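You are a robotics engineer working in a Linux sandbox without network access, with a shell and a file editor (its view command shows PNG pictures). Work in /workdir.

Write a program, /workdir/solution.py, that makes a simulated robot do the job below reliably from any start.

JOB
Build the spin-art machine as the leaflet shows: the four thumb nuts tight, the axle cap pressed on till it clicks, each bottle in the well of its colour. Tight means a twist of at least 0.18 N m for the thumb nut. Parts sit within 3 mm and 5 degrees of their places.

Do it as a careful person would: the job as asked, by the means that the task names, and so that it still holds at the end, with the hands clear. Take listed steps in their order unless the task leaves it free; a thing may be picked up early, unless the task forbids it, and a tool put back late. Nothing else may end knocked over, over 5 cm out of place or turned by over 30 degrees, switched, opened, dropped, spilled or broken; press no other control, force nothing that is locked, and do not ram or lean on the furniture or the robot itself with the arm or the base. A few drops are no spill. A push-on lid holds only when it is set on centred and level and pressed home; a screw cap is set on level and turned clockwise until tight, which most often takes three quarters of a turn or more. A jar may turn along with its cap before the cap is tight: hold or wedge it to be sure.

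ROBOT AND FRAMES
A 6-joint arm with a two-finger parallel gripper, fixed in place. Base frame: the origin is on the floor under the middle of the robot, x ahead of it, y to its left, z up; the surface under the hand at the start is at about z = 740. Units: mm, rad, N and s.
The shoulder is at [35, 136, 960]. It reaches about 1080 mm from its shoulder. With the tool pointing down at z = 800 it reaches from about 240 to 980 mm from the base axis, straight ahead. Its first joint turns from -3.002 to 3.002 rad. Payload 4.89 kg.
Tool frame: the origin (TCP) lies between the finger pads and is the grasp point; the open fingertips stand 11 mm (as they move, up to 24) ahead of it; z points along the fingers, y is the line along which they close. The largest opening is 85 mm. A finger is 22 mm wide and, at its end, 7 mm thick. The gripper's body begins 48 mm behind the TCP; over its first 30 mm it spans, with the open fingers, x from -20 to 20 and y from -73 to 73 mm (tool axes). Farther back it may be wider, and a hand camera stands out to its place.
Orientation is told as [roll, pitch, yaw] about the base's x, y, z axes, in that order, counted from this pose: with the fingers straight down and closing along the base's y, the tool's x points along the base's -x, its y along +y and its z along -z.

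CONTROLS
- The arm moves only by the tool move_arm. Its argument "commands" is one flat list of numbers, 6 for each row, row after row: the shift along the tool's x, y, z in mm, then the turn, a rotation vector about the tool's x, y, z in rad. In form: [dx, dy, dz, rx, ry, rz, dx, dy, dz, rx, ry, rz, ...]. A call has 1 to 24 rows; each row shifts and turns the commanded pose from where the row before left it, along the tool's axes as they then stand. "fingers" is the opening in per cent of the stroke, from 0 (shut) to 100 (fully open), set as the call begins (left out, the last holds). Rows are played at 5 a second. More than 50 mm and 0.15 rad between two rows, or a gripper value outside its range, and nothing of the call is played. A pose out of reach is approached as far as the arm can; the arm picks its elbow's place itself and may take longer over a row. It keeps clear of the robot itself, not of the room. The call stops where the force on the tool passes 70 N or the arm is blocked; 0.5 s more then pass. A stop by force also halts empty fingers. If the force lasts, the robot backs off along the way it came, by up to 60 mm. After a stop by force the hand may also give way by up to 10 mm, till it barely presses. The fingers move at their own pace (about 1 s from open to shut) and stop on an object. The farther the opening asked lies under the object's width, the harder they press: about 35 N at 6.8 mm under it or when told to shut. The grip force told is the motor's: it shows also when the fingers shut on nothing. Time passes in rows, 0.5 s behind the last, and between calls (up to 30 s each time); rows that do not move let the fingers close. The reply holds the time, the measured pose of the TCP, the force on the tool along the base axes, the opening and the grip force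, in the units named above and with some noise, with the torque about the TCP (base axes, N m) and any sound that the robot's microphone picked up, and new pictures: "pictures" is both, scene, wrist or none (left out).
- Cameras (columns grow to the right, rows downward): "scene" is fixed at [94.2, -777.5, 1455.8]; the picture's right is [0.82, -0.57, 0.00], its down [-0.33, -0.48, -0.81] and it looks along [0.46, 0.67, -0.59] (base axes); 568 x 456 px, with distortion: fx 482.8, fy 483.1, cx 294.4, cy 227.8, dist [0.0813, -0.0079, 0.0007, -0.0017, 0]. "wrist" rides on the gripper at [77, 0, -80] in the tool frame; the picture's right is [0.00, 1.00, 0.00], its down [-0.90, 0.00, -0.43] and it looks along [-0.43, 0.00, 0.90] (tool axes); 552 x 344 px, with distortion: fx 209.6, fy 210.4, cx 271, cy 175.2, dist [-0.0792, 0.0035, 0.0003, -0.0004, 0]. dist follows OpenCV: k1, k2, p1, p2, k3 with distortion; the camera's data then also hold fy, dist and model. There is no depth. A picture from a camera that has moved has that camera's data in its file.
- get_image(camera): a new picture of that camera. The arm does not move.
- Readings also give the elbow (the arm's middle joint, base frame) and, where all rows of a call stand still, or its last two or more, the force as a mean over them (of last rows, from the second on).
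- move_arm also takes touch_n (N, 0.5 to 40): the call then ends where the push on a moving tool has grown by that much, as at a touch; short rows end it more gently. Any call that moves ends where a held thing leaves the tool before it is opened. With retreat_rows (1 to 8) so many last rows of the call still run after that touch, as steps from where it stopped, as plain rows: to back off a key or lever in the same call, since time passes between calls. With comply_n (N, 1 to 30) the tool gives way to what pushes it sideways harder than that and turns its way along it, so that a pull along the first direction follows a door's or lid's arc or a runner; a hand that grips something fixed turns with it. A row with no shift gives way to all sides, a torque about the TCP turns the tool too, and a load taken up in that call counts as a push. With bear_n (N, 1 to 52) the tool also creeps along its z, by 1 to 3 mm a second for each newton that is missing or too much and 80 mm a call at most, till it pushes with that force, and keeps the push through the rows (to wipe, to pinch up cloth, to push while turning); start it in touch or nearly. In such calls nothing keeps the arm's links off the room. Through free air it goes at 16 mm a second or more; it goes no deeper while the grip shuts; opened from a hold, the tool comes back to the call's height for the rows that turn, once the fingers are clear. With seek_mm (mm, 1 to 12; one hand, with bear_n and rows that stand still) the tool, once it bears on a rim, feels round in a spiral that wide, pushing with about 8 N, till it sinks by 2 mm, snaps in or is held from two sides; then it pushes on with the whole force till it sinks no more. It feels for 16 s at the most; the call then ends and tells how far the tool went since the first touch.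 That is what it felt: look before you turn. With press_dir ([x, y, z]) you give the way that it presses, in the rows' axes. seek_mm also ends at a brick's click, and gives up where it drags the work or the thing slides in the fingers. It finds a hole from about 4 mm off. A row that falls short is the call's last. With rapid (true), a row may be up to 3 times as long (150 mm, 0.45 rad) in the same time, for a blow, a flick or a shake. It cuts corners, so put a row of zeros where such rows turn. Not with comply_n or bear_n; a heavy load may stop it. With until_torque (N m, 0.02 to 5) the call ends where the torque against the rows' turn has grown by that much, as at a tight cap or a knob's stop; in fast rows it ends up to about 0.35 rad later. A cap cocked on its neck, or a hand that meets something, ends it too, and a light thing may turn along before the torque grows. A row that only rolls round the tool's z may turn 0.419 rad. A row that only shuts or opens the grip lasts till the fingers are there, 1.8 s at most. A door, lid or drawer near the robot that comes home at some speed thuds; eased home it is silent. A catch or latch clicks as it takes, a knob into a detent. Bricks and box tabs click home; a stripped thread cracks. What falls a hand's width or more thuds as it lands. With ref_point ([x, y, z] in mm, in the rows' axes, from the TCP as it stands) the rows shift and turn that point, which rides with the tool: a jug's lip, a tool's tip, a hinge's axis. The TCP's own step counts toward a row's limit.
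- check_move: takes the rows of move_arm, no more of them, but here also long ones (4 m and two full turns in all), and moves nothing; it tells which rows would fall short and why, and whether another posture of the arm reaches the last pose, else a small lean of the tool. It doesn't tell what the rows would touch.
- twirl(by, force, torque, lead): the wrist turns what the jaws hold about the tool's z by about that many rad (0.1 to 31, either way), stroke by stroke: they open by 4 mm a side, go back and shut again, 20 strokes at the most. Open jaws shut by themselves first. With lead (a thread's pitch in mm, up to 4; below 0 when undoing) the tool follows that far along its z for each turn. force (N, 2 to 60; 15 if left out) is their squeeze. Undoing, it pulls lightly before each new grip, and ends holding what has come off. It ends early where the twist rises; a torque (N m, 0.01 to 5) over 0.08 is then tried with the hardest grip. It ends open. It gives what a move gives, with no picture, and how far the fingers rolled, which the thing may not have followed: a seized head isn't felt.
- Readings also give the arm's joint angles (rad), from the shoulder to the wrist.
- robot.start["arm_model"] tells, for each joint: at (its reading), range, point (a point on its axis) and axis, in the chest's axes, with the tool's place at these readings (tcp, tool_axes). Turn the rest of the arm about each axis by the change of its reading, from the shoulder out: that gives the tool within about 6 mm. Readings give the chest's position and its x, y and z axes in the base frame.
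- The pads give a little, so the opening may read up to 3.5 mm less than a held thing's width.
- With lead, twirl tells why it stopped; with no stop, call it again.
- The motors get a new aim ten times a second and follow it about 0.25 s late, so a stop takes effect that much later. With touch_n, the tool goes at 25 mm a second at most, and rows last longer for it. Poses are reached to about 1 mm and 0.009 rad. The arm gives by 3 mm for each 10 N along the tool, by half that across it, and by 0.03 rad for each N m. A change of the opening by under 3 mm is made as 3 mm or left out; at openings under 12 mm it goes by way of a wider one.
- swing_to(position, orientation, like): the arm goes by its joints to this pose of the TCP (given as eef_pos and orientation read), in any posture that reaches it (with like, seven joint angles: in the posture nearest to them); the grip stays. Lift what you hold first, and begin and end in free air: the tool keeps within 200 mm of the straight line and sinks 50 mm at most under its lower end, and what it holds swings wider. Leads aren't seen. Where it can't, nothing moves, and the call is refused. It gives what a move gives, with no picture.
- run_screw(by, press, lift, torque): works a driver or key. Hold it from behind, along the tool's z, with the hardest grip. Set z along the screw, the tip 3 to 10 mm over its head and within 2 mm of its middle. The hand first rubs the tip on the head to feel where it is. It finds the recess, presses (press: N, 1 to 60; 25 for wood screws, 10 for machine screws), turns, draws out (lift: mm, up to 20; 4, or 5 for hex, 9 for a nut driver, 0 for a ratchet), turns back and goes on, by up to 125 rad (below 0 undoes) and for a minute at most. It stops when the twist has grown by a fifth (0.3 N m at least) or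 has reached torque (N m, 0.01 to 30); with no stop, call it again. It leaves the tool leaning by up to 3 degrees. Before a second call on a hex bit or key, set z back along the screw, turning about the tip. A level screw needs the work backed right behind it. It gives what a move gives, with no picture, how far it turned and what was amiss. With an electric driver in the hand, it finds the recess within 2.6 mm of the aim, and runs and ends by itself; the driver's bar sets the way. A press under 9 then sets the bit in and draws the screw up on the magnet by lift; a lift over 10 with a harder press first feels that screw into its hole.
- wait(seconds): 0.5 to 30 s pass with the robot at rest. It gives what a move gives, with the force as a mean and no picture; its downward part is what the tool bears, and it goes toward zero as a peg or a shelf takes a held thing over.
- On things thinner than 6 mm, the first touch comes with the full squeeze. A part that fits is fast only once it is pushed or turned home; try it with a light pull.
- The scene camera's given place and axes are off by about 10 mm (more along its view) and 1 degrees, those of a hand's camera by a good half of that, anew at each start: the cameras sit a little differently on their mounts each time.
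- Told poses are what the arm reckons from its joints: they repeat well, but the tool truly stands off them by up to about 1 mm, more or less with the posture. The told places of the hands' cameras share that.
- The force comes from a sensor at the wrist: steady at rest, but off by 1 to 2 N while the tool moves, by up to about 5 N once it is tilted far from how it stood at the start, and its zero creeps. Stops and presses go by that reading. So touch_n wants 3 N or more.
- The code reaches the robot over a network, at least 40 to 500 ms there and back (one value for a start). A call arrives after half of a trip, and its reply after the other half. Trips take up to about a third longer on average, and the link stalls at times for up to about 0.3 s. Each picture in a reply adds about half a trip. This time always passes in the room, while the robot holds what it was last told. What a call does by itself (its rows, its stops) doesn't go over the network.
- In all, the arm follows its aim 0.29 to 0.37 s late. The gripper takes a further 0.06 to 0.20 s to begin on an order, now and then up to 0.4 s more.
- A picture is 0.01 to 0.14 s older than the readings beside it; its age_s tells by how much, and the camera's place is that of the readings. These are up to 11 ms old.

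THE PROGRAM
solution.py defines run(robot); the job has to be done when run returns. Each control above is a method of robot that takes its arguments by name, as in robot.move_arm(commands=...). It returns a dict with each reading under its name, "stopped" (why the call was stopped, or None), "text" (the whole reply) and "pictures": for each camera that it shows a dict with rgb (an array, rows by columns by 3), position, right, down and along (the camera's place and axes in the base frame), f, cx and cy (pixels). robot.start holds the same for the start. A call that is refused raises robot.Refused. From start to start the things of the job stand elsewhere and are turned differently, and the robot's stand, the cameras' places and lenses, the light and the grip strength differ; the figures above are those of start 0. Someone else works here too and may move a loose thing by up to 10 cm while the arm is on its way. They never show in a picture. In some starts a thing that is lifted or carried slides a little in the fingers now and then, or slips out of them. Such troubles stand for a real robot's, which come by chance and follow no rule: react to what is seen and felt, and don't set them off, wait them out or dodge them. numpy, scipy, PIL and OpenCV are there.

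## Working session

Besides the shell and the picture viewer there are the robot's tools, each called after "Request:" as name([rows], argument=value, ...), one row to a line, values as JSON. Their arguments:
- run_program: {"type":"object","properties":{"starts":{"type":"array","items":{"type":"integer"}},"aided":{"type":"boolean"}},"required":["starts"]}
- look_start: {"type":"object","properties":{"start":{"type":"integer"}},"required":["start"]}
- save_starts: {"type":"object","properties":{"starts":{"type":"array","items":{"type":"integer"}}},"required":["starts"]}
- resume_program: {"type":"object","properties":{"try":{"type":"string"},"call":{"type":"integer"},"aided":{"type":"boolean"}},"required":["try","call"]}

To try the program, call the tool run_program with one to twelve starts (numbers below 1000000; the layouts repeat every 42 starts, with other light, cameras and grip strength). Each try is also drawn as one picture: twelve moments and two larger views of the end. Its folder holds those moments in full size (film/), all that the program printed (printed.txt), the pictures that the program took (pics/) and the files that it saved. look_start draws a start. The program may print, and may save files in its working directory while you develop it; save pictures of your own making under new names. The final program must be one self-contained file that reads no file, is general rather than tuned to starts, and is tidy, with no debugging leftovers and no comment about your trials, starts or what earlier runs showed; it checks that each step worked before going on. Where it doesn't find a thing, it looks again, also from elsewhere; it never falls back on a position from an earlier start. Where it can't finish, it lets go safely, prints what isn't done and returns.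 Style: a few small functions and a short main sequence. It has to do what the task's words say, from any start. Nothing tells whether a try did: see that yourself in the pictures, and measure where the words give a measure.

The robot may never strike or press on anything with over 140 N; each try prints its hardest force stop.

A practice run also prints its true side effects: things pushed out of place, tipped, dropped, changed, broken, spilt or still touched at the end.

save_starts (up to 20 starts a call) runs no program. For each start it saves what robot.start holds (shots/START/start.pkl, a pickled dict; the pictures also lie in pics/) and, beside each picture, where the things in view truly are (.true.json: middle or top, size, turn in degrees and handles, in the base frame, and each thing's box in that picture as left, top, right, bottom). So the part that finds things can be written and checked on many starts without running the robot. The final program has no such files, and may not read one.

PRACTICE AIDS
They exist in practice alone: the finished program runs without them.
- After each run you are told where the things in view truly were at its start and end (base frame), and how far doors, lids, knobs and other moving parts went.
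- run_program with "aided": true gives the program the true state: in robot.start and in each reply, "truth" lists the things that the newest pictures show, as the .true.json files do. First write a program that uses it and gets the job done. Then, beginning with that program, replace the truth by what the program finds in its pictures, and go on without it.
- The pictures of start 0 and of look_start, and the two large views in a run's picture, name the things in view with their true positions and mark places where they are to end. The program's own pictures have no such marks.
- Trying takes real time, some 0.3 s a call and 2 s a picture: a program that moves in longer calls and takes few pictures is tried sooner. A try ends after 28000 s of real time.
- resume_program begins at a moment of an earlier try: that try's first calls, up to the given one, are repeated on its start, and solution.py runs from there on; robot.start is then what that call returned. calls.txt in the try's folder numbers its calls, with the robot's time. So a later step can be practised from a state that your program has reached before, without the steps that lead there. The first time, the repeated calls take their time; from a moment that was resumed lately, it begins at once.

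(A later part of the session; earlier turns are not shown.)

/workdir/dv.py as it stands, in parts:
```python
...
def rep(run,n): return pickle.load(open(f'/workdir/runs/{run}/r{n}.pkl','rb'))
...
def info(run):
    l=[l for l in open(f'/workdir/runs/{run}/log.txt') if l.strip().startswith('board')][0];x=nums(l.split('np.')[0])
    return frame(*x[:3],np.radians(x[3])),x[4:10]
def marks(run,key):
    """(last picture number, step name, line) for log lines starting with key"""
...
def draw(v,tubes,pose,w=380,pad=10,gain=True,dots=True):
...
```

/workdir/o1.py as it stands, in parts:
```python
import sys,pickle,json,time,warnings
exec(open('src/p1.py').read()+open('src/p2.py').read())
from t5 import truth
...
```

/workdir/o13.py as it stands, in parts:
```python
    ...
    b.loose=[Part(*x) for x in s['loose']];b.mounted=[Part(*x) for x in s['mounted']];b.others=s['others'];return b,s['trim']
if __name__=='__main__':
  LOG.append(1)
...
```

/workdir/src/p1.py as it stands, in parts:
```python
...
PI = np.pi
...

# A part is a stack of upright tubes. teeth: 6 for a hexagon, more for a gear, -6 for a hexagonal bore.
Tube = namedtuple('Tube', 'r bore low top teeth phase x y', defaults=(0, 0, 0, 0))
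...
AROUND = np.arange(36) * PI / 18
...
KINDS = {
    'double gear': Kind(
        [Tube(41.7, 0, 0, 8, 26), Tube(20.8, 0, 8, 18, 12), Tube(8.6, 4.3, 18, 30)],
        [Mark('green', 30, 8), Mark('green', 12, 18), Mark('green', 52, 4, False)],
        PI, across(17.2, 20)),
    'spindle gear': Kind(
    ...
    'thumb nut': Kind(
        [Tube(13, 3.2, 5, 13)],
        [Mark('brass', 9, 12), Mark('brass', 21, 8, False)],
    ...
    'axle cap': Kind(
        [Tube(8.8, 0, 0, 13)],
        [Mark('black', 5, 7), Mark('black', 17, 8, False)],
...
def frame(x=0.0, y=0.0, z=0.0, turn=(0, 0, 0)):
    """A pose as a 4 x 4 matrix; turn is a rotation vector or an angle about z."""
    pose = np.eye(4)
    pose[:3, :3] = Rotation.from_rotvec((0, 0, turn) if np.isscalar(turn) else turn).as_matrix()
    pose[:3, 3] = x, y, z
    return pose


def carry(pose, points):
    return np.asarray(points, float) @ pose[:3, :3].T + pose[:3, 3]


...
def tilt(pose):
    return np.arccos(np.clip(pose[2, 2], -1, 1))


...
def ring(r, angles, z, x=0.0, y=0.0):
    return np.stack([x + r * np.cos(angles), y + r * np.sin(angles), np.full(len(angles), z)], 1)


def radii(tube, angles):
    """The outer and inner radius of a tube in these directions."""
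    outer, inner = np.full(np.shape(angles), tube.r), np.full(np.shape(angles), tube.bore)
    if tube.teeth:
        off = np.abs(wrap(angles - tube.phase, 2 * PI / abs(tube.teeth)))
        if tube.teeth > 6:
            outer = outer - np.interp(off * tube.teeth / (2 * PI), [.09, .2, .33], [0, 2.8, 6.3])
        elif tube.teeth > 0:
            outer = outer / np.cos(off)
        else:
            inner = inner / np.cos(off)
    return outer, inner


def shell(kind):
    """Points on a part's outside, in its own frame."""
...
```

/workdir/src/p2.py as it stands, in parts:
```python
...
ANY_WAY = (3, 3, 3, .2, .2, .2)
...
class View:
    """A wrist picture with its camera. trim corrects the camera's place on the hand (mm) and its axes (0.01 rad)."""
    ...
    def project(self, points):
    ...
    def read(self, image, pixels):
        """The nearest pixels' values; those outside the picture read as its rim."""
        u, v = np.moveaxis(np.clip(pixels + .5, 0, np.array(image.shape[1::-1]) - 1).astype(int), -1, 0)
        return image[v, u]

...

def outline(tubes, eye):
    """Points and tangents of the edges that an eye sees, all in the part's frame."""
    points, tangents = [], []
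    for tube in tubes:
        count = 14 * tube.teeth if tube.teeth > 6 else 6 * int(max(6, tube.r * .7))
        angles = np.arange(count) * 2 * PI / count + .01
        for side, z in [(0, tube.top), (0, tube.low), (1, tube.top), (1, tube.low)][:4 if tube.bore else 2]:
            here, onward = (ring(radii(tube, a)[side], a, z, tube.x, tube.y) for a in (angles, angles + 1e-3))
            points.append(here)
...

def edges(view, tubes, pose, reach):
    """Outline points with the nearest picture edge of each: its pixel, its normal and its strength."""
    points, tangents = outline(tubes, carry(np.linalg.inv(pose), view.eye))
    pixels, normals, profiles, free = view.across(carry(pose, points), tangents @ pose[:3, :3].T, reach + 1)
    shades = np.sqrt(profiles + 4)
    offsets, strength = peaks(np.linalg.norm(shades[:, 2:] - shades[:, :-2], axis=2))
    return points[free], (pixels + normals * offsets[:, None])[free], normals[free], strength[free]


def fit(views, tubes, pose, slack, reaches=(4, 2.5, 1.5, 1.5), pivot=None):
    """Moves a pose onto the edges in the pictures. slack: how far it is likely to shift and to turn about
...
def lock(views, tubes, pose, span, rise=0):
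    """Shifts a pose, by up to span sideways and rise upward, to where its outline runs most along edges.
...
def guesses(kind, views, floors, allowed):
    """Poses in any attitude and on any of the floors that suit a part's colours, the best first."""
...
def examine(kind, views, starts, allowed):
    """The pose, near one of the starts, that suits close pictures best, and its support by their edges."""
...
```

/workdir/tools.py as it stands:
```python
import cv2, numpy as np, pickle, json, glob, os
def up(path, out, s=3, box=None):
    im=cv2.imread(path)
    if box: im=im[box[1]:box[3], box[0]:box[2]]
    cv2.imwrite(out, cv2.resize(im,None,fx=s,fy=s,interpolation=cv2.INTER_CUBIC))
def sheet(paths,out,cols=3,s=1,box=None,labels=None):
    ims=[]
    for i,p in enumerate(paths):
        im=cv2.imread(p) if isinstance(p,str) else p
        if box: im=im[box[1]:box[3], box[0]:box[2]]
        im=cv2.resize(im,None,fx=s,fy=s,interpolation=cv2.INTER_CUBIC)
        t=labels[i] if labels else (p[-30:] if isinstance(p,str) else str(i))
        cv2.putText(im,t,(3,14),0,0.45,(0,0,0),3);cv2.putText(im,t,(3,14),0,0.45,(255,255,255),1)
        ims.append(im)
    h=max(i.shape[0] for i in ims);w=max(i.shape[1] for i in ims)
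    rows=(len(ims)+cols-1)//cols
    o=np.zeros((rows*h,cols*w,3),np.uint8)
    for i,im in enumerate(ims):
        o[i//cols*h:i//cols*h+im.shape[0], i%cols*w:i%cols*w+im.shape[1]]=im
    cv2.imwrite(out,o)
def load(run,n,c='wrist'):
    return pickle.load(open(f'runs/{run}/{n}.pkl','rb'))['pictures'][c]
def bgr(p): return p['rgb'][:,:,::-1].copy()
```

```bash
cd /workdir; sed -n '/===== thumb nut/,/===== spacer/p' runs/015_start5/log.txt | cut -c1-250; echo; sed -n '/===== thumb nut/,/===== purple/p' runs/015_start1/log.txt | cut -c1-250
```

```text
    ===== thumb nut
#31 move_arm n=24 {'fingers': 44.12} -> t=70.3 p=[595.6, 31.3, 879.8] o=[-0.005, 0.902, -2.111] F=[0.6, -0.1, -1.5] T=[0.18, -0.08, 0.06] w=38.2 g=0.1 stop=None 
#32 move_arm n=4 {'fingers': 44.12} -> t=71.8 p=[572.0, 14.7, 858.8] o=[-0.003, 1.042, -2.443] F=[0.4, -0.6, -1.6] T=[0.21, -0.19, 0.14] w=38.2 g=0.1 stop=None 
#33 move_arm n=1 {'pictures': 'wrist'} -> t=72.6 p=[571.9, 14.8, 858.7] o=[-0.003, 1.045, -2.444] F=[0.73, -0.36, -1.98] T=[0.22, -0.19, 0.14] w=38.2 g=0.0 stop=None 
    sight [(array([584.01,  23.98]), 1.82)]
    fit [584.01  23.96 739.62] -9.2 0.91
#34 move_arm n=4 {} -> t=74.2 p=[574.0, 15.6, 782.0] o=[-0.003, 1.045, -2.433] F=[1.0, -0.5, -2.0] T=[0.22, -0.19, 0.16] w=38.2 g=0.1 stop=None 
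#35 move_arm n=5 {'touch_n': 5} -> t=75.9 p=[573.5, 15.5, 765.0] o=[-0.003, 1.045, -2.434] F=[0.8, -0.2, -2.0] T=[0.19, -0.2, 0.12] w=38.2 g=0.1 stop=None 
#36 move_arm n=1 {'pictures': 'wrist'} -> t=76.7 p=[573.4, 15.6, 764.9] o=[-0.003, 1.045, -2.434] F=[0.81, -0.17, -1.86] T=[0.16, -0.18, 0.11] w=38.2 g=0.0 stop=None 
    close [ 0.1   0.19 -2.35] tool [-17.03   0.54  25.72] turn -0.0 0.83
#37 move_arm n=2 {'fingers': 18.82} -> t=78.3 p=[573.4, 15.5, 764.8] o=[-0.009, 1.054, -2.44] F=[0.62, -0.23, -1.76] T=[0.17, -0.18, 0.13] w=25.9 g=23.6 stop=None 
#39 move_arm n=21 {} -> t=83.4 p=[419.9, 228.8, 778.2] o=[-0.005, -0.531, -1.538] F=[0.0, -0.7, -0.2] T=[0.07, 0.0, 0.05] w=25.9 g=24.2 stop=None 
#40 move_arm n=12 {'touch_n': 3} -> t=86.0 p=[420.6, 229.6, 766.0] o=[0.0, -0.522, -1.55] F=[-0.2, -0.3, 0.7] T=[0.06, -0.01, 0.06] w=25.9 g=24.2 stop=stopped in row 10: the force on the tool changed by as much as was asked; the commanded pose now li
    LAID [421.71 202.04 752.2 ] [-0.02  1.    0.  ]
#41 move_arm n=2 {'fingers': 44.0} -> t=87.5 p=[420.6, 229.6, 766.0] o=[0.0, -0.522, -1.55] F=[-0.24, -0.29, 0.2] T=[0.01, -0.05, 0.07] w=38.2 g=0.2 stop=None 
#42 move_arm n=4 {} -> t=89.0 p=[420.4, 229.6, 796.1] o=[0.0, -0.522, -1.55] F=[0.0, -0.3, -0.7] T=[-0.03, 0.01, 0.03] w=38.2 g=0.0 stop=None 
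#43 move_arm n=24 {'fingers': 100.0} -> t=94.5 p=[429.9, 199.2, 900.1] o=[-0.002, -0.161, 0.982] F=[0.0, 0.4, -0.8] T=[-0.03, -0.05, -0.02] w=85.3 g=0.1 stop=None 
#44 move_arm n=10 {'fingers': 100.0} -> t=97.2 p=[434.3, 186.0, 899.4] o=[-0.005, 0.0, 2.096] F=[0.3, 0.3, 0.1] T=[-0.06, 0.06, 0.0] w=85.3 g=0.1 stop=None 
#45 move_arm n=1 {'pictures': 'wrist'} -> t=98.1 p=[434.3, 186.0, 899.4] o=[-0.005, 0.0, 2.093] F=[0.34, 0.31, -0.18] T=[-0.05, 0.05, 0.01] w=85.3 g=0.0 stop=None 
#46 move_arm n=15 {'fingers': 100.0} -> t=101.9 p=[396.7, 203.1, 899.6] o=[-0.007, 0.002, 0.201] F=[-0.2, -0.5, -0.4] T=[0.07, -0.04, 0.0] w=85.3 g=0.1 stop=None 
#47 move_arm n=1 {'pictures': 'wrist'} -> t=102.8 p=[396.8, 203.2, 899.6] o=[-0.007, 0.002, 0.202] F=[0.05, -0.38, -0.54] T=[0.08, -0.04, 0.0] w=85.3 g=0.0 stop=None 
#48 move_arm n=15 {'fingers': 100.0} -> t=106.7 p=[425.1, 232.9, 899.8] o=[0.0, 0.003, -1.71] F=[0.1, -0.1, -0.9] T=[0.02, 0.01, 0.0] w=85.3 g=0.0 stop=None 
#49 move_arm n=1 {'pictures': 'wrist'} -> t=107.5 p=[425.2, 232.5, 899.9] o=[0.0, 0.005, -1.71] F=[0.09, 0.05, -0.53] T=[-0.02, 0.0, 0.0] w=85.3 g=0.0 stop=None 
    EXAMINE [421.58 208.03 779.62] 120 [728.38   5.99 746.08] tilt 25.4 foot 743.3 0.54
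#50 move_arm n=24 {'fingers': 100.0} -> t=116.2 p=[698.3, 9.6, 884.2] o=[0.0, 0.002, 1.346] F=[0.2, 0.2, -0.2] T=[-0.05, 0.0, -0.01] w=85.3 g=0.0 stop=None 
#51 move_arm n=4 {'fingers': 100.0} -> t=117.7 p=[730.5, -16.8, 835.4] o=[0.0, 0.002, 1.709] F=[-0.2, 0.2, -0.3] T=[-0.04, -0.05, 0.02] w=85.3 g=0.0 stop=None 
#52 move_arm n=1 {'pictures': 'wrist'} -> t=118.5 p=[730.3, -16.5, 835.6] o=[-0.002, 0.002, 1.707] F=[-0.24, -0.04, -0.13] T=[-0.02, -0.03, 0.01] w=85.3 g=0.0 stop=None 
#53 move_arm n=19 {'fingers': 100.0} -> t=123.2 p=[702.3, 12.3, 826.1] o=[0.001, 0.009, -0.187] F=[0.1, 0.1, -0.2] T=[-0.03, 0.02, 0.01] w=85.3 g=0.0 stop=None 
#54 move_arm n=1 {'pictures': 'wrist'} -> t=124.0 p=[702.3, 12.7, 826.6] o=[0.001, 0.007, -0.187] F=[0.04, 0.13, -0.13] T=[-0.04, 0.03, 0.0] w=85.3 g=0.0 stop=None 
#55 move_arm n=18 {'fingers': 100.0} -> t=128.4 p=[739.4, 29.8, 846.4] o=[0.0, 0.002, -2.089] F=[0.2, -0.2, -0.5] T=[0.03, 0.0, 0.01] w=85.3 g=0.0 stop=None 
#56 move_arm n=1 {'pictures': 'wrist'} -> t=129.3 p=[739.4, 29.7, 846.6] o=[0.001, 0.002, -2.089] F=[-0.03, -0.13, -0.32] T=[0.02, -0.05, 0.01] w=85.3 g=0.0 stop=None 
    EXAMINE [726.88   8.08 751.5 ] 75 [572.85 180.59 754.5 ] tilt 71.3 foot 743.8 0.76
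    FOUND [572.85 180.59 754.5 ] [-0.87  0.38  0.32]
    plan lean thumb nut [572.85 180.59] cost 79.2 [26.    4.    4.71  0.    0.  ] -45.0 [-24.32  26.33   1.  ]
#58 move_arm n=18 {'fingers': 44.12} -> t=136.7 p=[550.9, 190.3, 857.4] o=[0.014, -0.466, -0.423] F=[0.9, -0.3, -1.0] T=[0.03, 0.03, 0.04] w=37.4 g=0.0 stop=None 
#59 move_arm n=3 {} -> t=137.9 p=[551.1, 190.4, 805.9] o=[0.015, -0.456, -0.424] F=[0.3, -0.2, -0.2] T=[0.01, 0.01, 0.03] w=37.4 g=0.0 stop=None 
#60 move_arm n=8 {'touch_n': 5} -> t=140.2 p=[551.9, 190.2, 773.6] o=[0.024, -0.455, -0.428] F=[1.3, -0.1, -0.3] T=[-0.03, 0.11, 0.02] w=37.4 g=0.0 stop=None 
#61 move_arm n=1 {'pictures': 'wrist'} -> t=141.1 p=[551.9, 190.2, 773.6] o=[0.024, -0.455, -0.428] F=[1.23, -0.06, -0.53] T=[-0.04, 0.11, 0.01] w=37.4 g=0.1 stop=None 
    close [0. 0. 0.] tool [-12.31  -0.71  27.28] turn 0.0 0.04
    TROUBLE Trouble('the thumb nut is not between the fingers')
#62 move_arm n=2 {'fingers': 54.0} -> t=142.4 p=[551.9, 190.2, 773.6] o=[0.024, -0.455, -0.428] F=[1.23, -0.04, -0.49] T=[-0.02, 0.1, 0.02] w=46.4 g=0.0 stop=None 
#63 move_arm n=4 {} -> t=143.8 p=[551.4, 189.9, 803.9] o=[0.024, -0.455, -0.428] F=[0.9, -0.1, -1.1] T=[-0.03, 0.02, 0.02] w=46.4 g=0.1 stop=None 
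    ===== axle cap
#64 move_arm n=24 {'fingers': 34.24} -> t=149.5 p=[571.5, 123.9, 857.8] o=[0.005, 0.825, -1.993] F=[0.1, 0.0, -1.9] T=[0.2, -0.12, 0.01] w=29.5 g=0.1 stop=None 
#65 move_arm n=4 {'fingers': 34.24} -> t=150.9 p=[574.2, 112.1, 858.1] o=[0.014, 1.046, -2.258] F=[0.9, 0.2, -2.2] T=[0.21, -0.15, 0.1] w=29.5 g=0.0 stop=None 
#66 move_arm n=1 {'pictures': 'wrist'} -> t=151.8 p=[574.3, 112.1, 858.0] o=[0.014, 1.047, -2.257] F=[0.94, 0.16, -2.01] T=[0.21, -0.14, 0.11] w=29.5 g=0.1 stop=None 
    sight [(array([584.  , 121.68]), 1.74), (array([672.82, 241.75]), 0.85)]
    fit [583.99 121.7  739.62] 0.0 0.49
#67 move_arm n=4 {} -> t=153.4 p=[575.3, 111.7, 781.7] o=[-0.003, 1.047, -2.271] F=[0.7, -0.1, -1.8] T=[0.19, -0.13, 0.11] w=29.5 g=0.2 stop=None 
#68 move_arm n=5 {'touch_n': 5} -> t=155.1 p=[575.1, 111.0, 766.0] o=[-0.003, 1.047, -2.271] F=[0.2, 0.1, -1.5] T=[0.14, -0.17, 0.04] w=29.5 g=0.1 stop=None 
#69 move_arm n=1 {'pictures': 'wrist'} -> t=155.9 p=[575.0, 111.0, 766.1] o=[-0.003, 1.047, -2.271] F=[0.23, 0.14, -1.49] T=[0.16, -0.18, 0.06] w=29.5 g=0.0 stop=None 
    close [ 0.06 -0.31  0.14] tool [-15.92   0.3   25.11] turn 0.0 0.51
#70 move_arm n=2 {'fingers': 8.94} -> t=157.5 p=[575.0, 111.0, 766.1] o=[-0.003, 1.047, -2.271] F=[0.25, 0.13, -1.43] T=[0.15, -0.18, 0.04] w=18.0 g=27.1 stop=None 
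#72 move_arm n=19 {} -> t=162.2 p=[423.5, 233.4, 786.3] o=[0.002, -0.525, -1.588] F=[0.1, 4.5, 21.5] T=[0.08, 0.2, -0.01] w=18.0 g=26.1 stop=None 
#73 move_arm n=18 {'touch_n': 3} -> t=163.2 p=[422.5, 232.4, 786.7] o=[0.0, -0.525, -1.588] F=[0.0, 0.3, 3.1] T=[0.04, 0.05, 0.03] w=18.0 g=26.2 stop=stopped in row 2: the force on the tool changed by as much as was asked; the commanded pose now lies
    LAID [422.34 206.04 772.95] [ 0.02  1.   -0.  ]
#74 move_arm n=2 {'fingers': 34.71} -> t=164.7 p=[423.1, 230.9, 785.8] o=[0.0, -0.525, -1.588] F=[-0.31, -0.08, 1.4] T=[0.03, -0.02, 0.07] w=29.9 g=0.1 stop=None 
#75 move_arm n=4 {} -> t=166.2 p=[423.0, 230.6, 816.5] o=[0.002, -0.524, -1.588] F=[-0.1, -0.6, 0.0] T=[0.05, -0.01, 0.04] w=29.9 g=0.1 stop=None 
#76 move_arm n=24 {'fingers': 100.0} -> t=171.8 p=[431.1, 200.9, 899.1] o=[0.002, -0.163, 0.984] F=[-0.3, 0.1, -0.5] T=[-0.01, -0.05, -0.02] w=85.3 g=0.1 stop=None 
#77 move_arm n=10 {'fingers': 100.0} -> t=174.4 p=[435.1, 188.4, 899.4] o=[0.002, 0.0, 2.096] F=[0.2, 0.2, -0.4] T=[-0.06, 0.02, 0.01] w=85.3 g=0.1 stop=None 
#78 move_arm n=1 {'pictures': 'wrist'} -> t=175.3 p=[435.0, 188.9, 899.6] o=[-0.002, 0.0, 2.098] F=[-0.09, 0.35, -0.31] T=[-0.06, -0.02, 0.0] w=85.3 g=0.0 stop=None 
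#79 move_arm n=15 {'fingers': 100.0} -> t=179.1 p=[397.9, 205.7, 899.6] o=[-0.005, 0.003, 0.199] F=[0.4, -0.6, -0.3] T=[0.1, 0.06, 0.01] w=85.3 g=0.2 stop=None 
#80 move_arm n=1 {'pictures': 'wrist'} -> t=180.0 p=[398.0, 205.8, 899.6] o=[-0.005, 0.003, 0.201] F=[0.41, -0.47, -0.3] T=[0.08, 0.06, 0.0] w=85.3 g=0.0 stop=None 
#81 move_arm n=15 {'fingers': 100.0} -> t=183.9 p=[425.5, 234.3, 899.6] o=[-0.002, 0.003, -1.702] F=[-0.2, -0.1, -0.3] T=[-0.01, -0.04, -0.02] w=85.3 g=0.0 stop=None 
#82 move_arm n=1 {'pictures': 'wrist'} -> t=184.7 p=[425.7, 234.1, 899.5] o=[-0.002, 0.003, -1.7] F=[-0.46, -0.28, -0.31] T=[0.02, -0.09, -0.02] w=85.3 g=0.0 stop=None 
    EXAMINE [422.41 210.38 779.62] 120 [405.99 209.04 740.58] tilt 13.2 foot 738.6 0.66
#83 move_arm n=24 {'fingers': 100.0} -> t=192.5 p=[419.2, 197.9, 866.3] o=[0.003, -0.003, 1.316] F=[-0.4, 0.0, -0.1] T=[0.0, -0.04, 0.0] w=85.3 g=0.0 stop=None 
#84 move_arm n=7 {'fingers': 100.0} -> t=194.6 p=[417.7, 188.4, 820.8] o=[0.0, 0.0, 2.105] F=[-0.2, -0.1, -0.1] T=[0.01, -0.03, 0.04] w=85.3 g=0.0 stop=None 
#85 move_arm n=1 {'pictures': 'wrist'} -> t=195.5 p=[417.6, 188.5, 820.9] o=[0.0, 0.002, 2.107] F=[-0.31, -0.16, -0.15] T=[0.01, -0.05, 0.02] w=85.3 g=0.0 stop=None 
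#86 move_arm n=15 {'fingers': 100.0} -> t=199.3 p=[380.4, 203.8, 819.8] o=[0.005, 0.0, 0.199] F=[-0.1, 0.1, -0.2] T=[-0.01, -0.01, 0.01] w=85.3 g=0.1 stop=None 
#87 move_arm n=1 {'pictures': 'wrist'} -> t=200.1 p=[380.4, 203.9, 819.8] o=[0.005, 0.0, 0.203] F=[0.03, 0.02, -0.31] T=[0.02, 0.0, 0.0] w=85.3 g=0.1 stop=None 
#88 move_arm n=15 {'fingers': 100.0} -> t=204.0 p=[408.2, 233.9, 819.8] o=[-0.002, -0.005, -1.695] F=[-0.4, -0.1, -0.4] T=[0.01, -0.05, 0.0] w=85.3 g=0.0 stop=None 
#89 move_arm n=1 {'pictures': 'wrist'} -> t=204.8 p=[408.3, 233.9, 819.9] o=[0.0, -0.003, -1.691] F=[-0.53, -0.12, -0.25] T=[0.0, -0.05, 0.0] w=85.3 g=0.0 stop=None 
    EXAMINE [405.01 208.91 744.8 ] 75 [405.12 208.71 743.47] tilt 1.4 foot 743.3 0.75
    FOUND [405.12 208.71 743.47] [ 0. -0.  1.]
    plan axle cap [405.12 208.71] cost 0.0
#90 move_arm n=18 {'fingers': 34.24} -> t=211.4 p=[404.7, 208.4, 858.0] o=[0.0, -0.004, 0.461] F=[-0.3, -0.1, -0.3] T=[0.01, -0.02, -0.02] w=29.5 g=0.1 stop=None 
#91 move_arm n=3 {} -> t=212.7 p=[405.1, 208.5, 788.3] o=[0.002, 0.003, 0.47] F=[-0.2, -0.2, -0.4] T=[0.04, -0.02, 0.02] w=29.5 g=0.1 stop=None 
#92 move_arm n=5 {'touch_n': 5} -> t=214.7 p=[405.1, 208.4, 772.4] o=[0.002, 0.003, 0.47] F=[0.1, -0.1, -0.2] T=[0.02, 0.01, 0.0] w=29.5 g=0.2 stop=stopped in row 5: the force on the tool changed by as much as was asked; the commanded pose now lies o
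    TROUBLE Trouble("stopped in row 5: the force on the tool changed by as much as was asked; the commanded pose now lies on the row's line, as far along as the tool got")
#93 move_arm n=2 {'fingers': 44.71} -> t=216.1 p=[405.1, 208.4, 772.2] o=[0.002, 0.004, 0.461] F=[0.02, -0.12, -0.06] T=[0.0, 0.07, 0.0] w=38.5 g=0.1 stop=None 
#94 move_arm n=4 {} -> t=217.6 p=[405.1, 208.4, 802.0] o=[0.002, 0.002, 0.461] F=[-0.3, -0.2, -1.1] T=[0.02, -0.04, -0.02] w=38.5 g=0.1 stop=None 
    ===== spacer

    ===== thumb nut
#74 move_arm n=24 {'fingers': 44.12} -> t=186.3 p=[744.1, 98.4, 861.6] o=[-0.009, 0.968, 1.738] F=[0.4, 2.7, -1.4] T=[-0.36, -0.02, -0.1] w=37.7 g=0.1 stop=None 
#75 move_arm n=2 {'fingers': 44.12} -> t=187.6 p=[750.0, 134.6, 858.5] o=[-0.003, 1.045, 1.92] F=[0.3, 2.4, -0.3] T=[-0.18, -0.02, -0.12] w=37.7 g=0.1 stop=None 
#76 move_arm n=1 {'pictures': 'wrist'} -> t=188.7 p=[750.0, 134.5, 858.4] o=[-0.005, 1.045, 1.918] F=[0.23, 2.31, -0.24] T=[-0.18, -0.04, -0.1] w=37.7 g=0.0 stop=None 
    sight [(array([755.51, 122.5 ]), 1.85)]
    fit [755.5  122.49 740.32] 3.6 0.92
#77 move_arm n=4 {} -> t=190.7 p=[750.1, 135.2, 782.5] o=[0.009, 1.049, 1.986] F=[0.2, 2.7, -1.0] T=[-0.28, -0.04, -0.14] w=37.7 g=0.1 stop=None 
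#78 move_arm n=5 {'touch_n': 5} -> t=192.2 p=[750.2, 135.8, 776.3] o=[0.007, 1.046, 1.986] F=[-0.1, 2.9, 0.0] T=[-0.2, -0.03, -0.11] w=37.7 g=0.0 stop=stopped in row 4: the force on the tool changed by as much as was asked; the commanded pose now lie
    TROUBLE Trouble("stopped in row 4: the force on the tool changed by as much as was asked; the commanded pose now lies on the row's line, as far along as the tool got")
#79 move_arm n=2 {'fingers': 54.35} -> t=193.8 p=[750.2, 135.9, 776.5] o=[0.007, 1.046, 1.986] F=[-0.02, 2.85, -0.68] T=[-0.28, -0.07, -0.13] w=46.7 g=0.1 stop=None 
#80 move_arm n=4 {} -> t=195.5 p=[750.3, 135.2, 806.7] o=[0.007, 1.046, 1.986] F=[0.1, 3.0, -1.0] T=[-0.3, -0.07, -0.15] w=46.7 g=0.1 stop=None 
    ===== purple bottle
```

View /workdir/runs/015_start5/film.png

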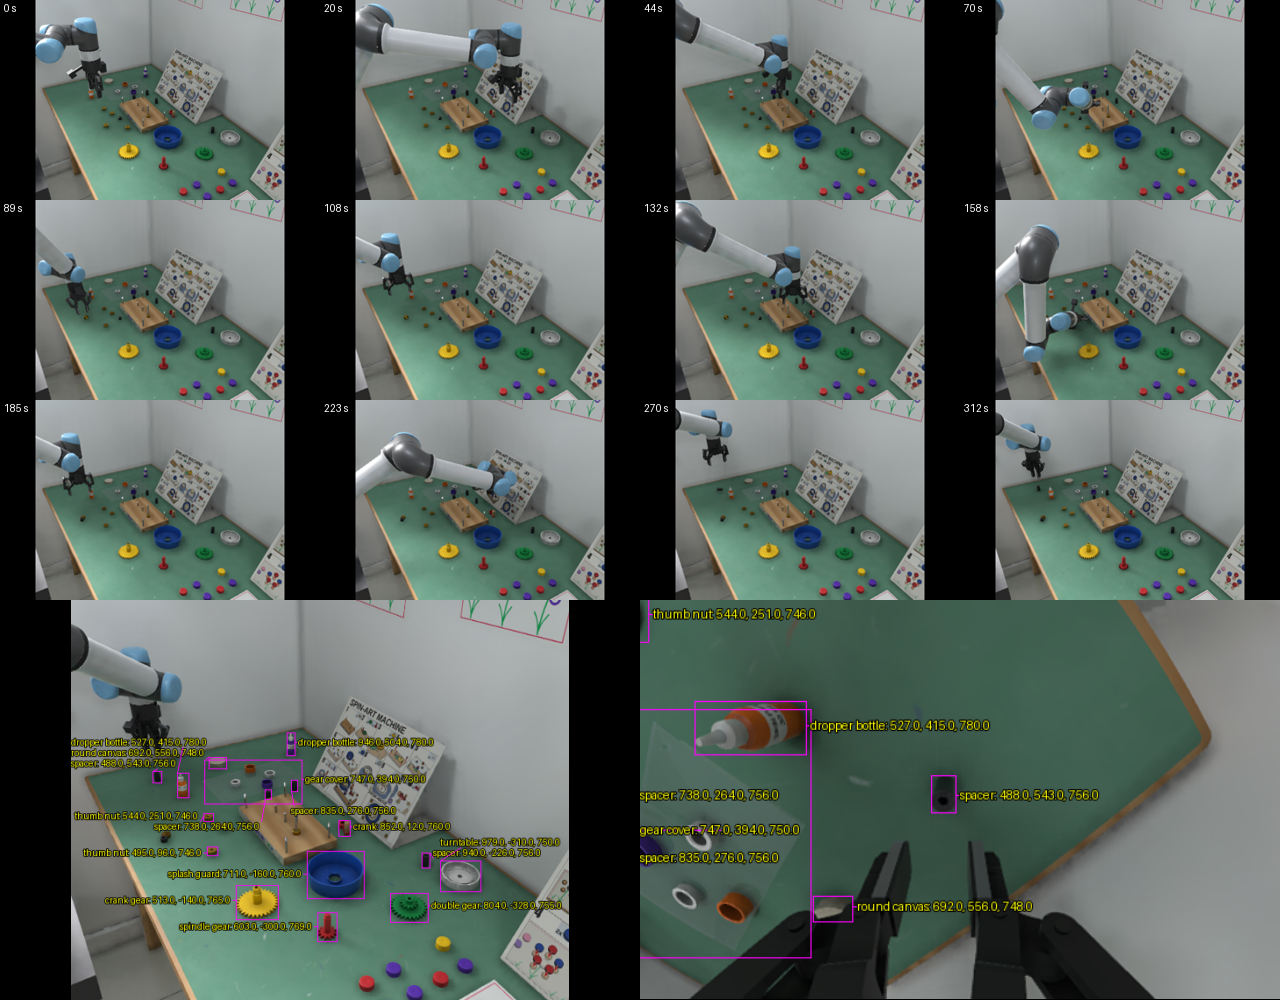

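```bash
cd /workdir; cat > o21.py <<'E'
from dv import *
def crop(v,p,r=28,w=330):
    uv=v.project(np.array([p],float))[0];d=np.linalg.norm(v.eye-p);k=r*210/d
    M=np.float32([[w/2/k,0,w/2-uv[0]*w/2/k],[0,w/2/k,w/2-uv[1]*w/2/k]])
    im=cv2.warpAffine(v.picture['rgb'][:,:,::-1].astype(np.float32),M,(w,w),flags=cv2.INTER_CUBIC)
    return np.uint8(255*np.clip(im/np.percentile(im,99.5),0,1)**.6)
if __name__=='__main__':
  ims=[]
  run='015_start5';b,trim=info(run)
  for n in (45,47,49,85,87,89): ims.append(crop(View(rep(run,n),trim),np.array([416,208,750.]),32))
  ims.append(crop(View(rep(run,36),trim),np.array([584,24,746.]),22))
  ims.append(crop(View(rep(run,69),trim),np.array([584,121.7,746.]),22))
  run='015_start6';b,trim=info(run)
  ns=[m for m in marks(run,'EXAMINE')];print(ns[:2])
  for n in (ns[1][0]-4,ns[1][0]-2,ns[1][0]): ims.append(crop(View(rep(run,n),trim),np.array([408,-317,746.]),20))
  n=marks(run,'close')[0][0];ims.append(crop(View(rep(run,n),trim),np.array([399.8,-98.5,746.]),20))
  sheet(ims,'v/a.png',4)
E
python o21.py
```

```text
[(47, 'axle cap', 'EXAMINE [ 406.22 -319.54  779.92] 120 [ 408.04 -316.9   742.95] tilt 7.1 foot 741.9 0.78'), (54, 'axle cap', 'EXAMINE [ 408.28 -317.38  747.25] 75 [ 408.76 -316.56  743.4 ] tilt 6.4 foot 742.4 0.69')]
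```

View /workdir/v/a.png

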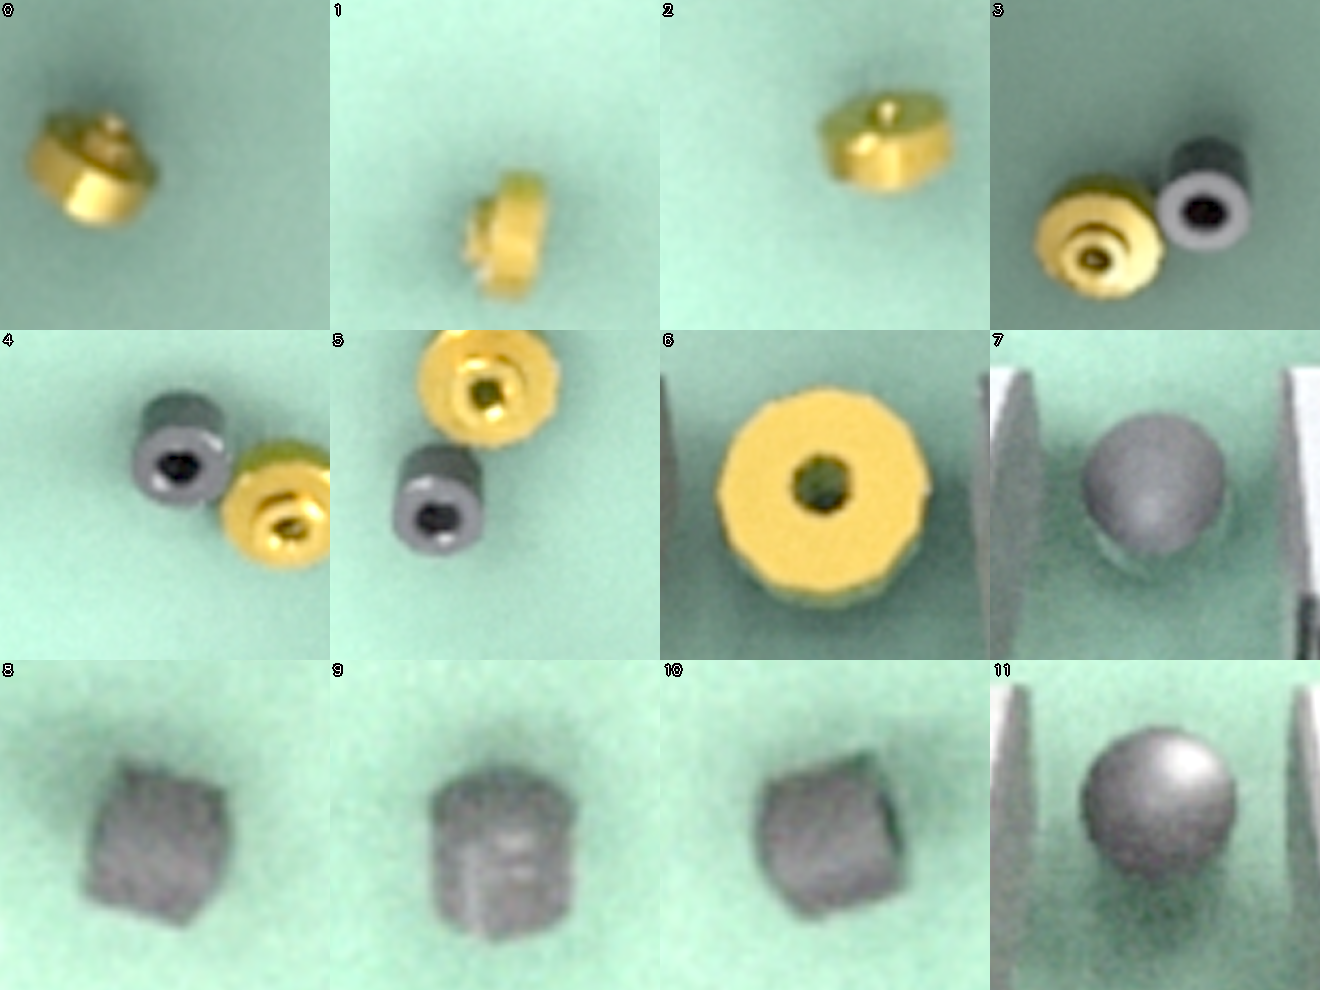

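```bash
cd /workdir; python - <<'E'
import json,glob
seen=set()
for f in glob.glob('shots/*/pics/*.true.json')+glob.glob('shots/*/*.true.json'):
    t=json.load(open(f))
    for x in (t if isinstance(t,list) else t.get('things',t.values())):
        if isinstance(x,dict) and x.get('name') not in seen:
            seen.add(x.get('name'));print({k:v for k,v in x.items() if k!='box'})
E
cat > o22.py <<'E'
from dv import *
from o21 import crop
def multi(views,tubes,pose):
    return lock(views,tubes,pose,0)[1]
run='015_start5';b,trim=info(run);V=[View(rep(run,n),trim) for n in (85,87,89)]
# upside-down cap
best=[]
for r in (8.4,8.8,9.2):
  for h in (12,14,16,18):
    for bore in (3.8,4.2):
      t=[Tube(r,bore,0,h)]
      p=frame(405,208.7,740+h+1,(PI,0,0));p=lock(V,t,p,4.8,2.5)[0];p,s=fit(V,t,p,ANY_WAY,(4,2.5,1.5,1.5),p[:3,3]);best.append((round(multi(V,t,p),2),r,h,bore,p[:3,3],round(np.degrees(tilt(p)))))
for x in sorted(best,key=lambda x:-x[0])[:6]:print(x)
best=[]
for r in (5.5,6,6.5,7,7.5):
  for h in (4,5,6):
    for top in (12,13,14):
      t=[Tube(13,3.2,h,top),Tube(r,3.2,0,h)]
      p=frame(424,198,740+13,(PI,0,0));p=lock(V,t,p,12,2.5)[0];p,s=fit(V,t,p,ANY_WAY,(4,2.5,1.5,1.5),p[:3,3]);best.append((round(multi(V,t,p),2),r,h,top,p[:3,3],round(np.degrees(tilt(p)))))
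for x in sorted(best,key=lambda x:-x[0])[:6]:print(x)
E
python o22.py
```

```text
{'name': 'spindle gear', 'centre': [693.0, -233.0, 769.0], 'size': [40.0, 40.0, 58.0], 'yaw': -119.0, 'tilt': 0, 'foot_top_z': [740.0, 797.0]}
{'name': 'double gear', 'centre': [673.0, -95.0, 755.0], 'size': [83.0, 83.0, 30.0], 'yaw': -84.0, 'tilt': 0, 'foot_top_z': [740.0, 770.0]}
{'name': 'crank gear', 'centre': [565.0, 79.0, 765.0], 'size': [95.0, 95.0, 51.0], 'yaw': -93.0, 'tilt': 0, 'foot_top_z': [740.0, 791.0]}
{'name': 'spacer', 'centre': [994.0, 451.0, 756.0], 'size': [18.0, 18.0, 32.0], 'yaw': 106.0, 'tilt': 0, 'foot_top_z': [740.0, 772.0]}
{'name': 'gear cover', 'centre': [770.0, 472.0, 750.0], 'size': [280.0, 160.0, 20.0], 'yaw': 1.0, 'tilt': 0, 'foot_top_z': [740.0, 760.0]}
{'name': 'splash guard', 'centre': [873.0, -45.0, 760.0], 'size': [136.0, 136.0, 40.0], 'yaw': -90.0, 'tilt': 0, 'foot_top_z': [740.0, 780.0]}
{'name': 'turntable', 'centre': [830.0, -210.0, 750.0], 'size': [92.0, 92.0, 20.0], 'yaw': -173.0, 'tilt': 0, 'foot_top_z': [740.0, 760.0]}
{'name': 'round canvas', 'centre': [790.0, 648.0, 748.0], 'size': [56.0, 56.0, 16.0], 'yaw': 50.0, 'tilt': 0, 'foot_top_z': [740.0, 756.0]}
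{'name': 'crank', 'centre': [891.0, 118.0, 760.0], 'size': [59.0, 30.0, 40.0], 'yaw': 76.0, 'tilt': 0, 'foot_top_z': [740.0, 780.0]}
{'name': 'dropper bottle', 'centre': [469.0, 405.0, 780.0], 'size': [27.0, 27.0, 80.0], 'yaw': -76.0, 'tilt': 0, 'foot_top_z': [740.0, 820.0]}
{'name': 'thumb nut', 'centre': [631.0, 336.0, 746.0], 'size': [26.0, 26.0, 13.0], 'yaw': 145.0, 'tilt': 0, 'foot_top_z': [740.0, 753.0]}
(np.float64(0.79), 8.8, 12, 3.8, array([404.78, 208.86, 756.31]), 179)
(np.float64(0.78), 8.8, 12, 4.2, array([404.86, 208.85, 756.38]), 179)
(np.float64(0.78), 8.8, 14, 3.8, array([404.8 , 208.77, 756.58]), 178)
(np.float64(0.78), 9.2, 12, 3.8, array([404.75, 208.85, 756.3 ]), 179)
(np.float64(0.77), 9.2, 12, 4.2, array([404.79, 208.89, 756.36]), 178)
(np.float64(0.77), 9.2, 14, 3.8, array([404.77, 208.84, 756.44]), 179)
(np.float64(0.17), 7.5, 6, 14, array([410.96, 209.12, 752.23]), 174)
(np.float64(0.16), 7, 5, 14, array([411.13, 208.7 , 751.56]), 179)
(np.float64(0.14), 7.5, 6, 12, array([410.77, 208.6 , 753.68]), 178)
(np.float64(0.13), 5.5, 6, 13, array([410.26, 210.25, 752.16]), 164)
(np.float64(0.13), 6, 6, 14, array([411.24, 207.85, 751.81]), 176)
(np.float64(0.13), 6.5, 6, 12, array([411.22, 207.89, 751.88]), 177)
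```

```bash
cd /workdir; python - <<'E'
import re
p=open('src/p1.py').read()
p=p.replace("# A part is a stack of upright tubes. teeth: 6 for a hexagon, more for a gear, -6 for a hexagonal bore.",
"# A part is a stack of upright tubes. teeth: 6 for a hexagon, more for a gear, -6 for a hexagonal bore, 1 for a dome.")
p=p.replace("[Tube(13, 3.2, 5, 13)],","[Tube(13, 3.2, 5, 13), Tube(6.5, 3.2, 0, 5)],")
p=p.replace("[Tube(8.8, 0, 0, 13)],","[Tube(8.8, 4, 0, 13), Tube(8.8, 0, 13, 16.3, 1)],")
p=p.replace("    if tube.teeth:\n        off","    if abs(tube.teeth) > 1:\n        off")
open('src/p1.py','w').write(p)
p=open('src/p2.py').read()
old=p[p.index("def outline(tubes, eye):"):p.index("def edges(view")]
new='''def contour(tube, eye):
    """Yields points and tangents of a tube's rims and of its flanks as an eye sees them."""
    if tube.teeth == 1:
        size, middle = np.array([tube.r, tube.r, tube.top - tube.low]), (tube.x, tube.y, tube.low)
        toward = (eye - middle) / size
        side = np.cross(toward, (0, 0, 1))
        axes = np.array([axis / np.linalg.norm(axis) for axis in (side, np.cross(side, toward))]) * size
        yield middle + ring(1, AROUND[1:18], 0)[:, :2] @ axes, ring(1, AROUND[10:27], 0)[:, :2] @ axes
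        return
    count = 14 * tube.teeth if tube.teeth > 6 else 6 * int(max(6, tube.r * .7))
    angles = np.arange(count) * 2 * PI / count + .01
    for side, z in [(0, tube.top), (0, tube.low), (1, tube.top), (1, tube.low)][:4 if tube.bore else 2]:
        here, onward = (ring(radii(tube, a)[side], a, z, tube.x, tube.y) for a in (angles, angles + 1e-3))
        yield here, onward - here
    dx, dy = eye[0] - tube.x, eye[1] - tube.y
    if tube.teeth == 6:
        flanks = tube.phase + AROUND[3::6]
    elif tube.teeth <= 0 and np.hypot(dx, dy) > tube.r:
        flanks = np.arctan2(dy, dx) + np.arccos(tube.r / np.hypot(dx, dy)) * np.array([-1, 1])
    else:
        return
    for z in np.arange(tube.low + 1, tube.top - .9, 1.2):
        yield ring(radii(tube, flanks)[0], flanks, z, tube.x, tube.y), [(0, 0, 1)] * len(flanks)


def outline(tubes, eye):
    """Points and tangents of the edges that an eye sees, all in the part's frame."""
    points, tangents = map(np.vstack, zip(*(piece for tube in tubes for piece in contour(tube, eye))))
    sight = (eye - points) / np.linalg.norm(eye - points, axis=1)[:, None]
    x, y, z = (points + sight * np.r_[.7:10:.7, 10:90:2][:, None, None]).T
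    shown = np.ones(len(points), bool)
    for tube in tubes:
        outer, inner = radii(tube, np.arctan2(y - tube.y, x - tube.x))
        r = np.hypot(x - tube.x, y - tube.y)
        if tube.teeth == 1:
            r = np.hypot(r, (z - tube.low) * tube.r / (tube.top - tube.low))
        shown &= ~((r < outer - .15) & (r > inner + .15) & (z > tube.low) & (z < tube.top)).any(1)
    return points[shown], tangents[shown] / np.linalg.norm(tangents[shown], axis=1)[:, None]


'''
p=p.replace(old,new);open('src/p2.py','w').write(p)
E
cat > o22.py <<'E'
from dv import *
from o21 import crop
def multi(views,tubes,pose):
    return lock(views,tubes,pose,0)[1]
def near(spot,r=60): return lambda P:np.hypot(*(P[:,:2,3]-spot).T)<r
ims=[]
def ex(run,ns,name,spot,floor=740):
    b,trim=info(run);V=[View(rep(run,n),trim) for n in ns];k=KINDS[name];a=near(np.array(spot))
    p,s=examine(k,V,guesses(k,V,[b[2,3]-28],a)[:100],a);print(name,p[:3,3],round(np.degrees(tilt(p))),'foot',carry(p,shell(k))[:,2].min().round(1),round(s,2))
    for v in V: ims.append(draw(v,k.tubes,p,220))
    return V,p
V,p=ex('015_start5',(85,87,89),'thumb nut',(420,208))
best=[]
for r in (5.5,6,6.5,7,7.5):
  for h in (4,5,6):
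    for top in (12,13,14):
      t=[Tube(13,3.2,h,top),Tube(r,3.2,0,h)]
      q,s=fit(V,t,p,ANY_WAY,(2.5,1.5,1.5),p[:3,3]);best.append((round(multi(V,t,q),2),r,h,top,q[:3,3],round(np.degrees(tilt(q)))))
for x in sorted(best,key=lambda x:-x[0])[:5]:print(x)
ex('015_start5',(45,47,49),'thumb nut',(420,208))
ex('015_start5',(85,87,89),'axle cap',(420,208))
ex('015_start6',(43,45,47),'axle cap',(408,-317))
V,p=ex('015_start6',(50,52,54),'axle cap',(408,-317))
best=[]
for r in (8.5,8.8,9.1):
  for h in (11,12,13,14,15):
    for d in (2,3,4,5):
      t=[Tube(r,4,0,h),Tube(r,0,h,h+d,1)]
      q,s=fit(V,t,p,ANY_WAY,(2.5,1.5,1.5),p[:3,3]);best.append((round(multi(V,t,q),2),r,h,d,q[:3,3],round(np.degrees(tilt(q)))))
for x in sorted(best,key=lambda x:-x[0])[:5]:print(x)
sheet(ims,'v/a.png',6)
E
python o22.py
```

```text
thumb nut [416.21 233.45 739.66] 6 foot 739.0 0.73
(np.float64(0.75), 5.5, 4, 13, array([416.41, 233.49, 740.07]), 7)
(np.float64(0.75), 5.5, 4, 14, array([415.9 , 234.2 , 739.22]), 10)
(np.float64(0.75), 6, 4, 13, array([416.41, 233.49, 740.07]), 7)
(np.float64(0.75), 6, 4, 14, array([415.9 , 234.2 , 739.22]), 10)
(np.float64(0.75), 6.5, 4, 13, array([416.41, 233.49, 740.07]), 7)
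thumb nut [428.63 222.59 752.83] 89 foot 739.9 0.49
axle cap [404.86 208.78 756.59] 179 foot 740.1 0.8
axle cap [ 407.9  -316.66  741.6 ] 8 foot 740.4 0.8
axle cap [ 408.75 -316.4   742.65] 8 foot 741.5 0.71
(np.float64(0.72), 8.5, 11, 2, array([ 408.75, -316.58,  744.13]), 9)
(np.float64(0.72), 8.5, 12, 2, array([ 408.69, -316.7 ,  743.71]), 8)
(np.float64(0.71), 8.5, 11, 3, array([ 408.69, -316.56,  744.35]), 9)
(np.float64(0.71), 8.5, 11, 4, array([ 408.64, -316.55,  744.28]), 9)
(np.float64(0.71), 8.5, 11, 5, array([ 408.65, -316.49,  744.16]), 9)
```

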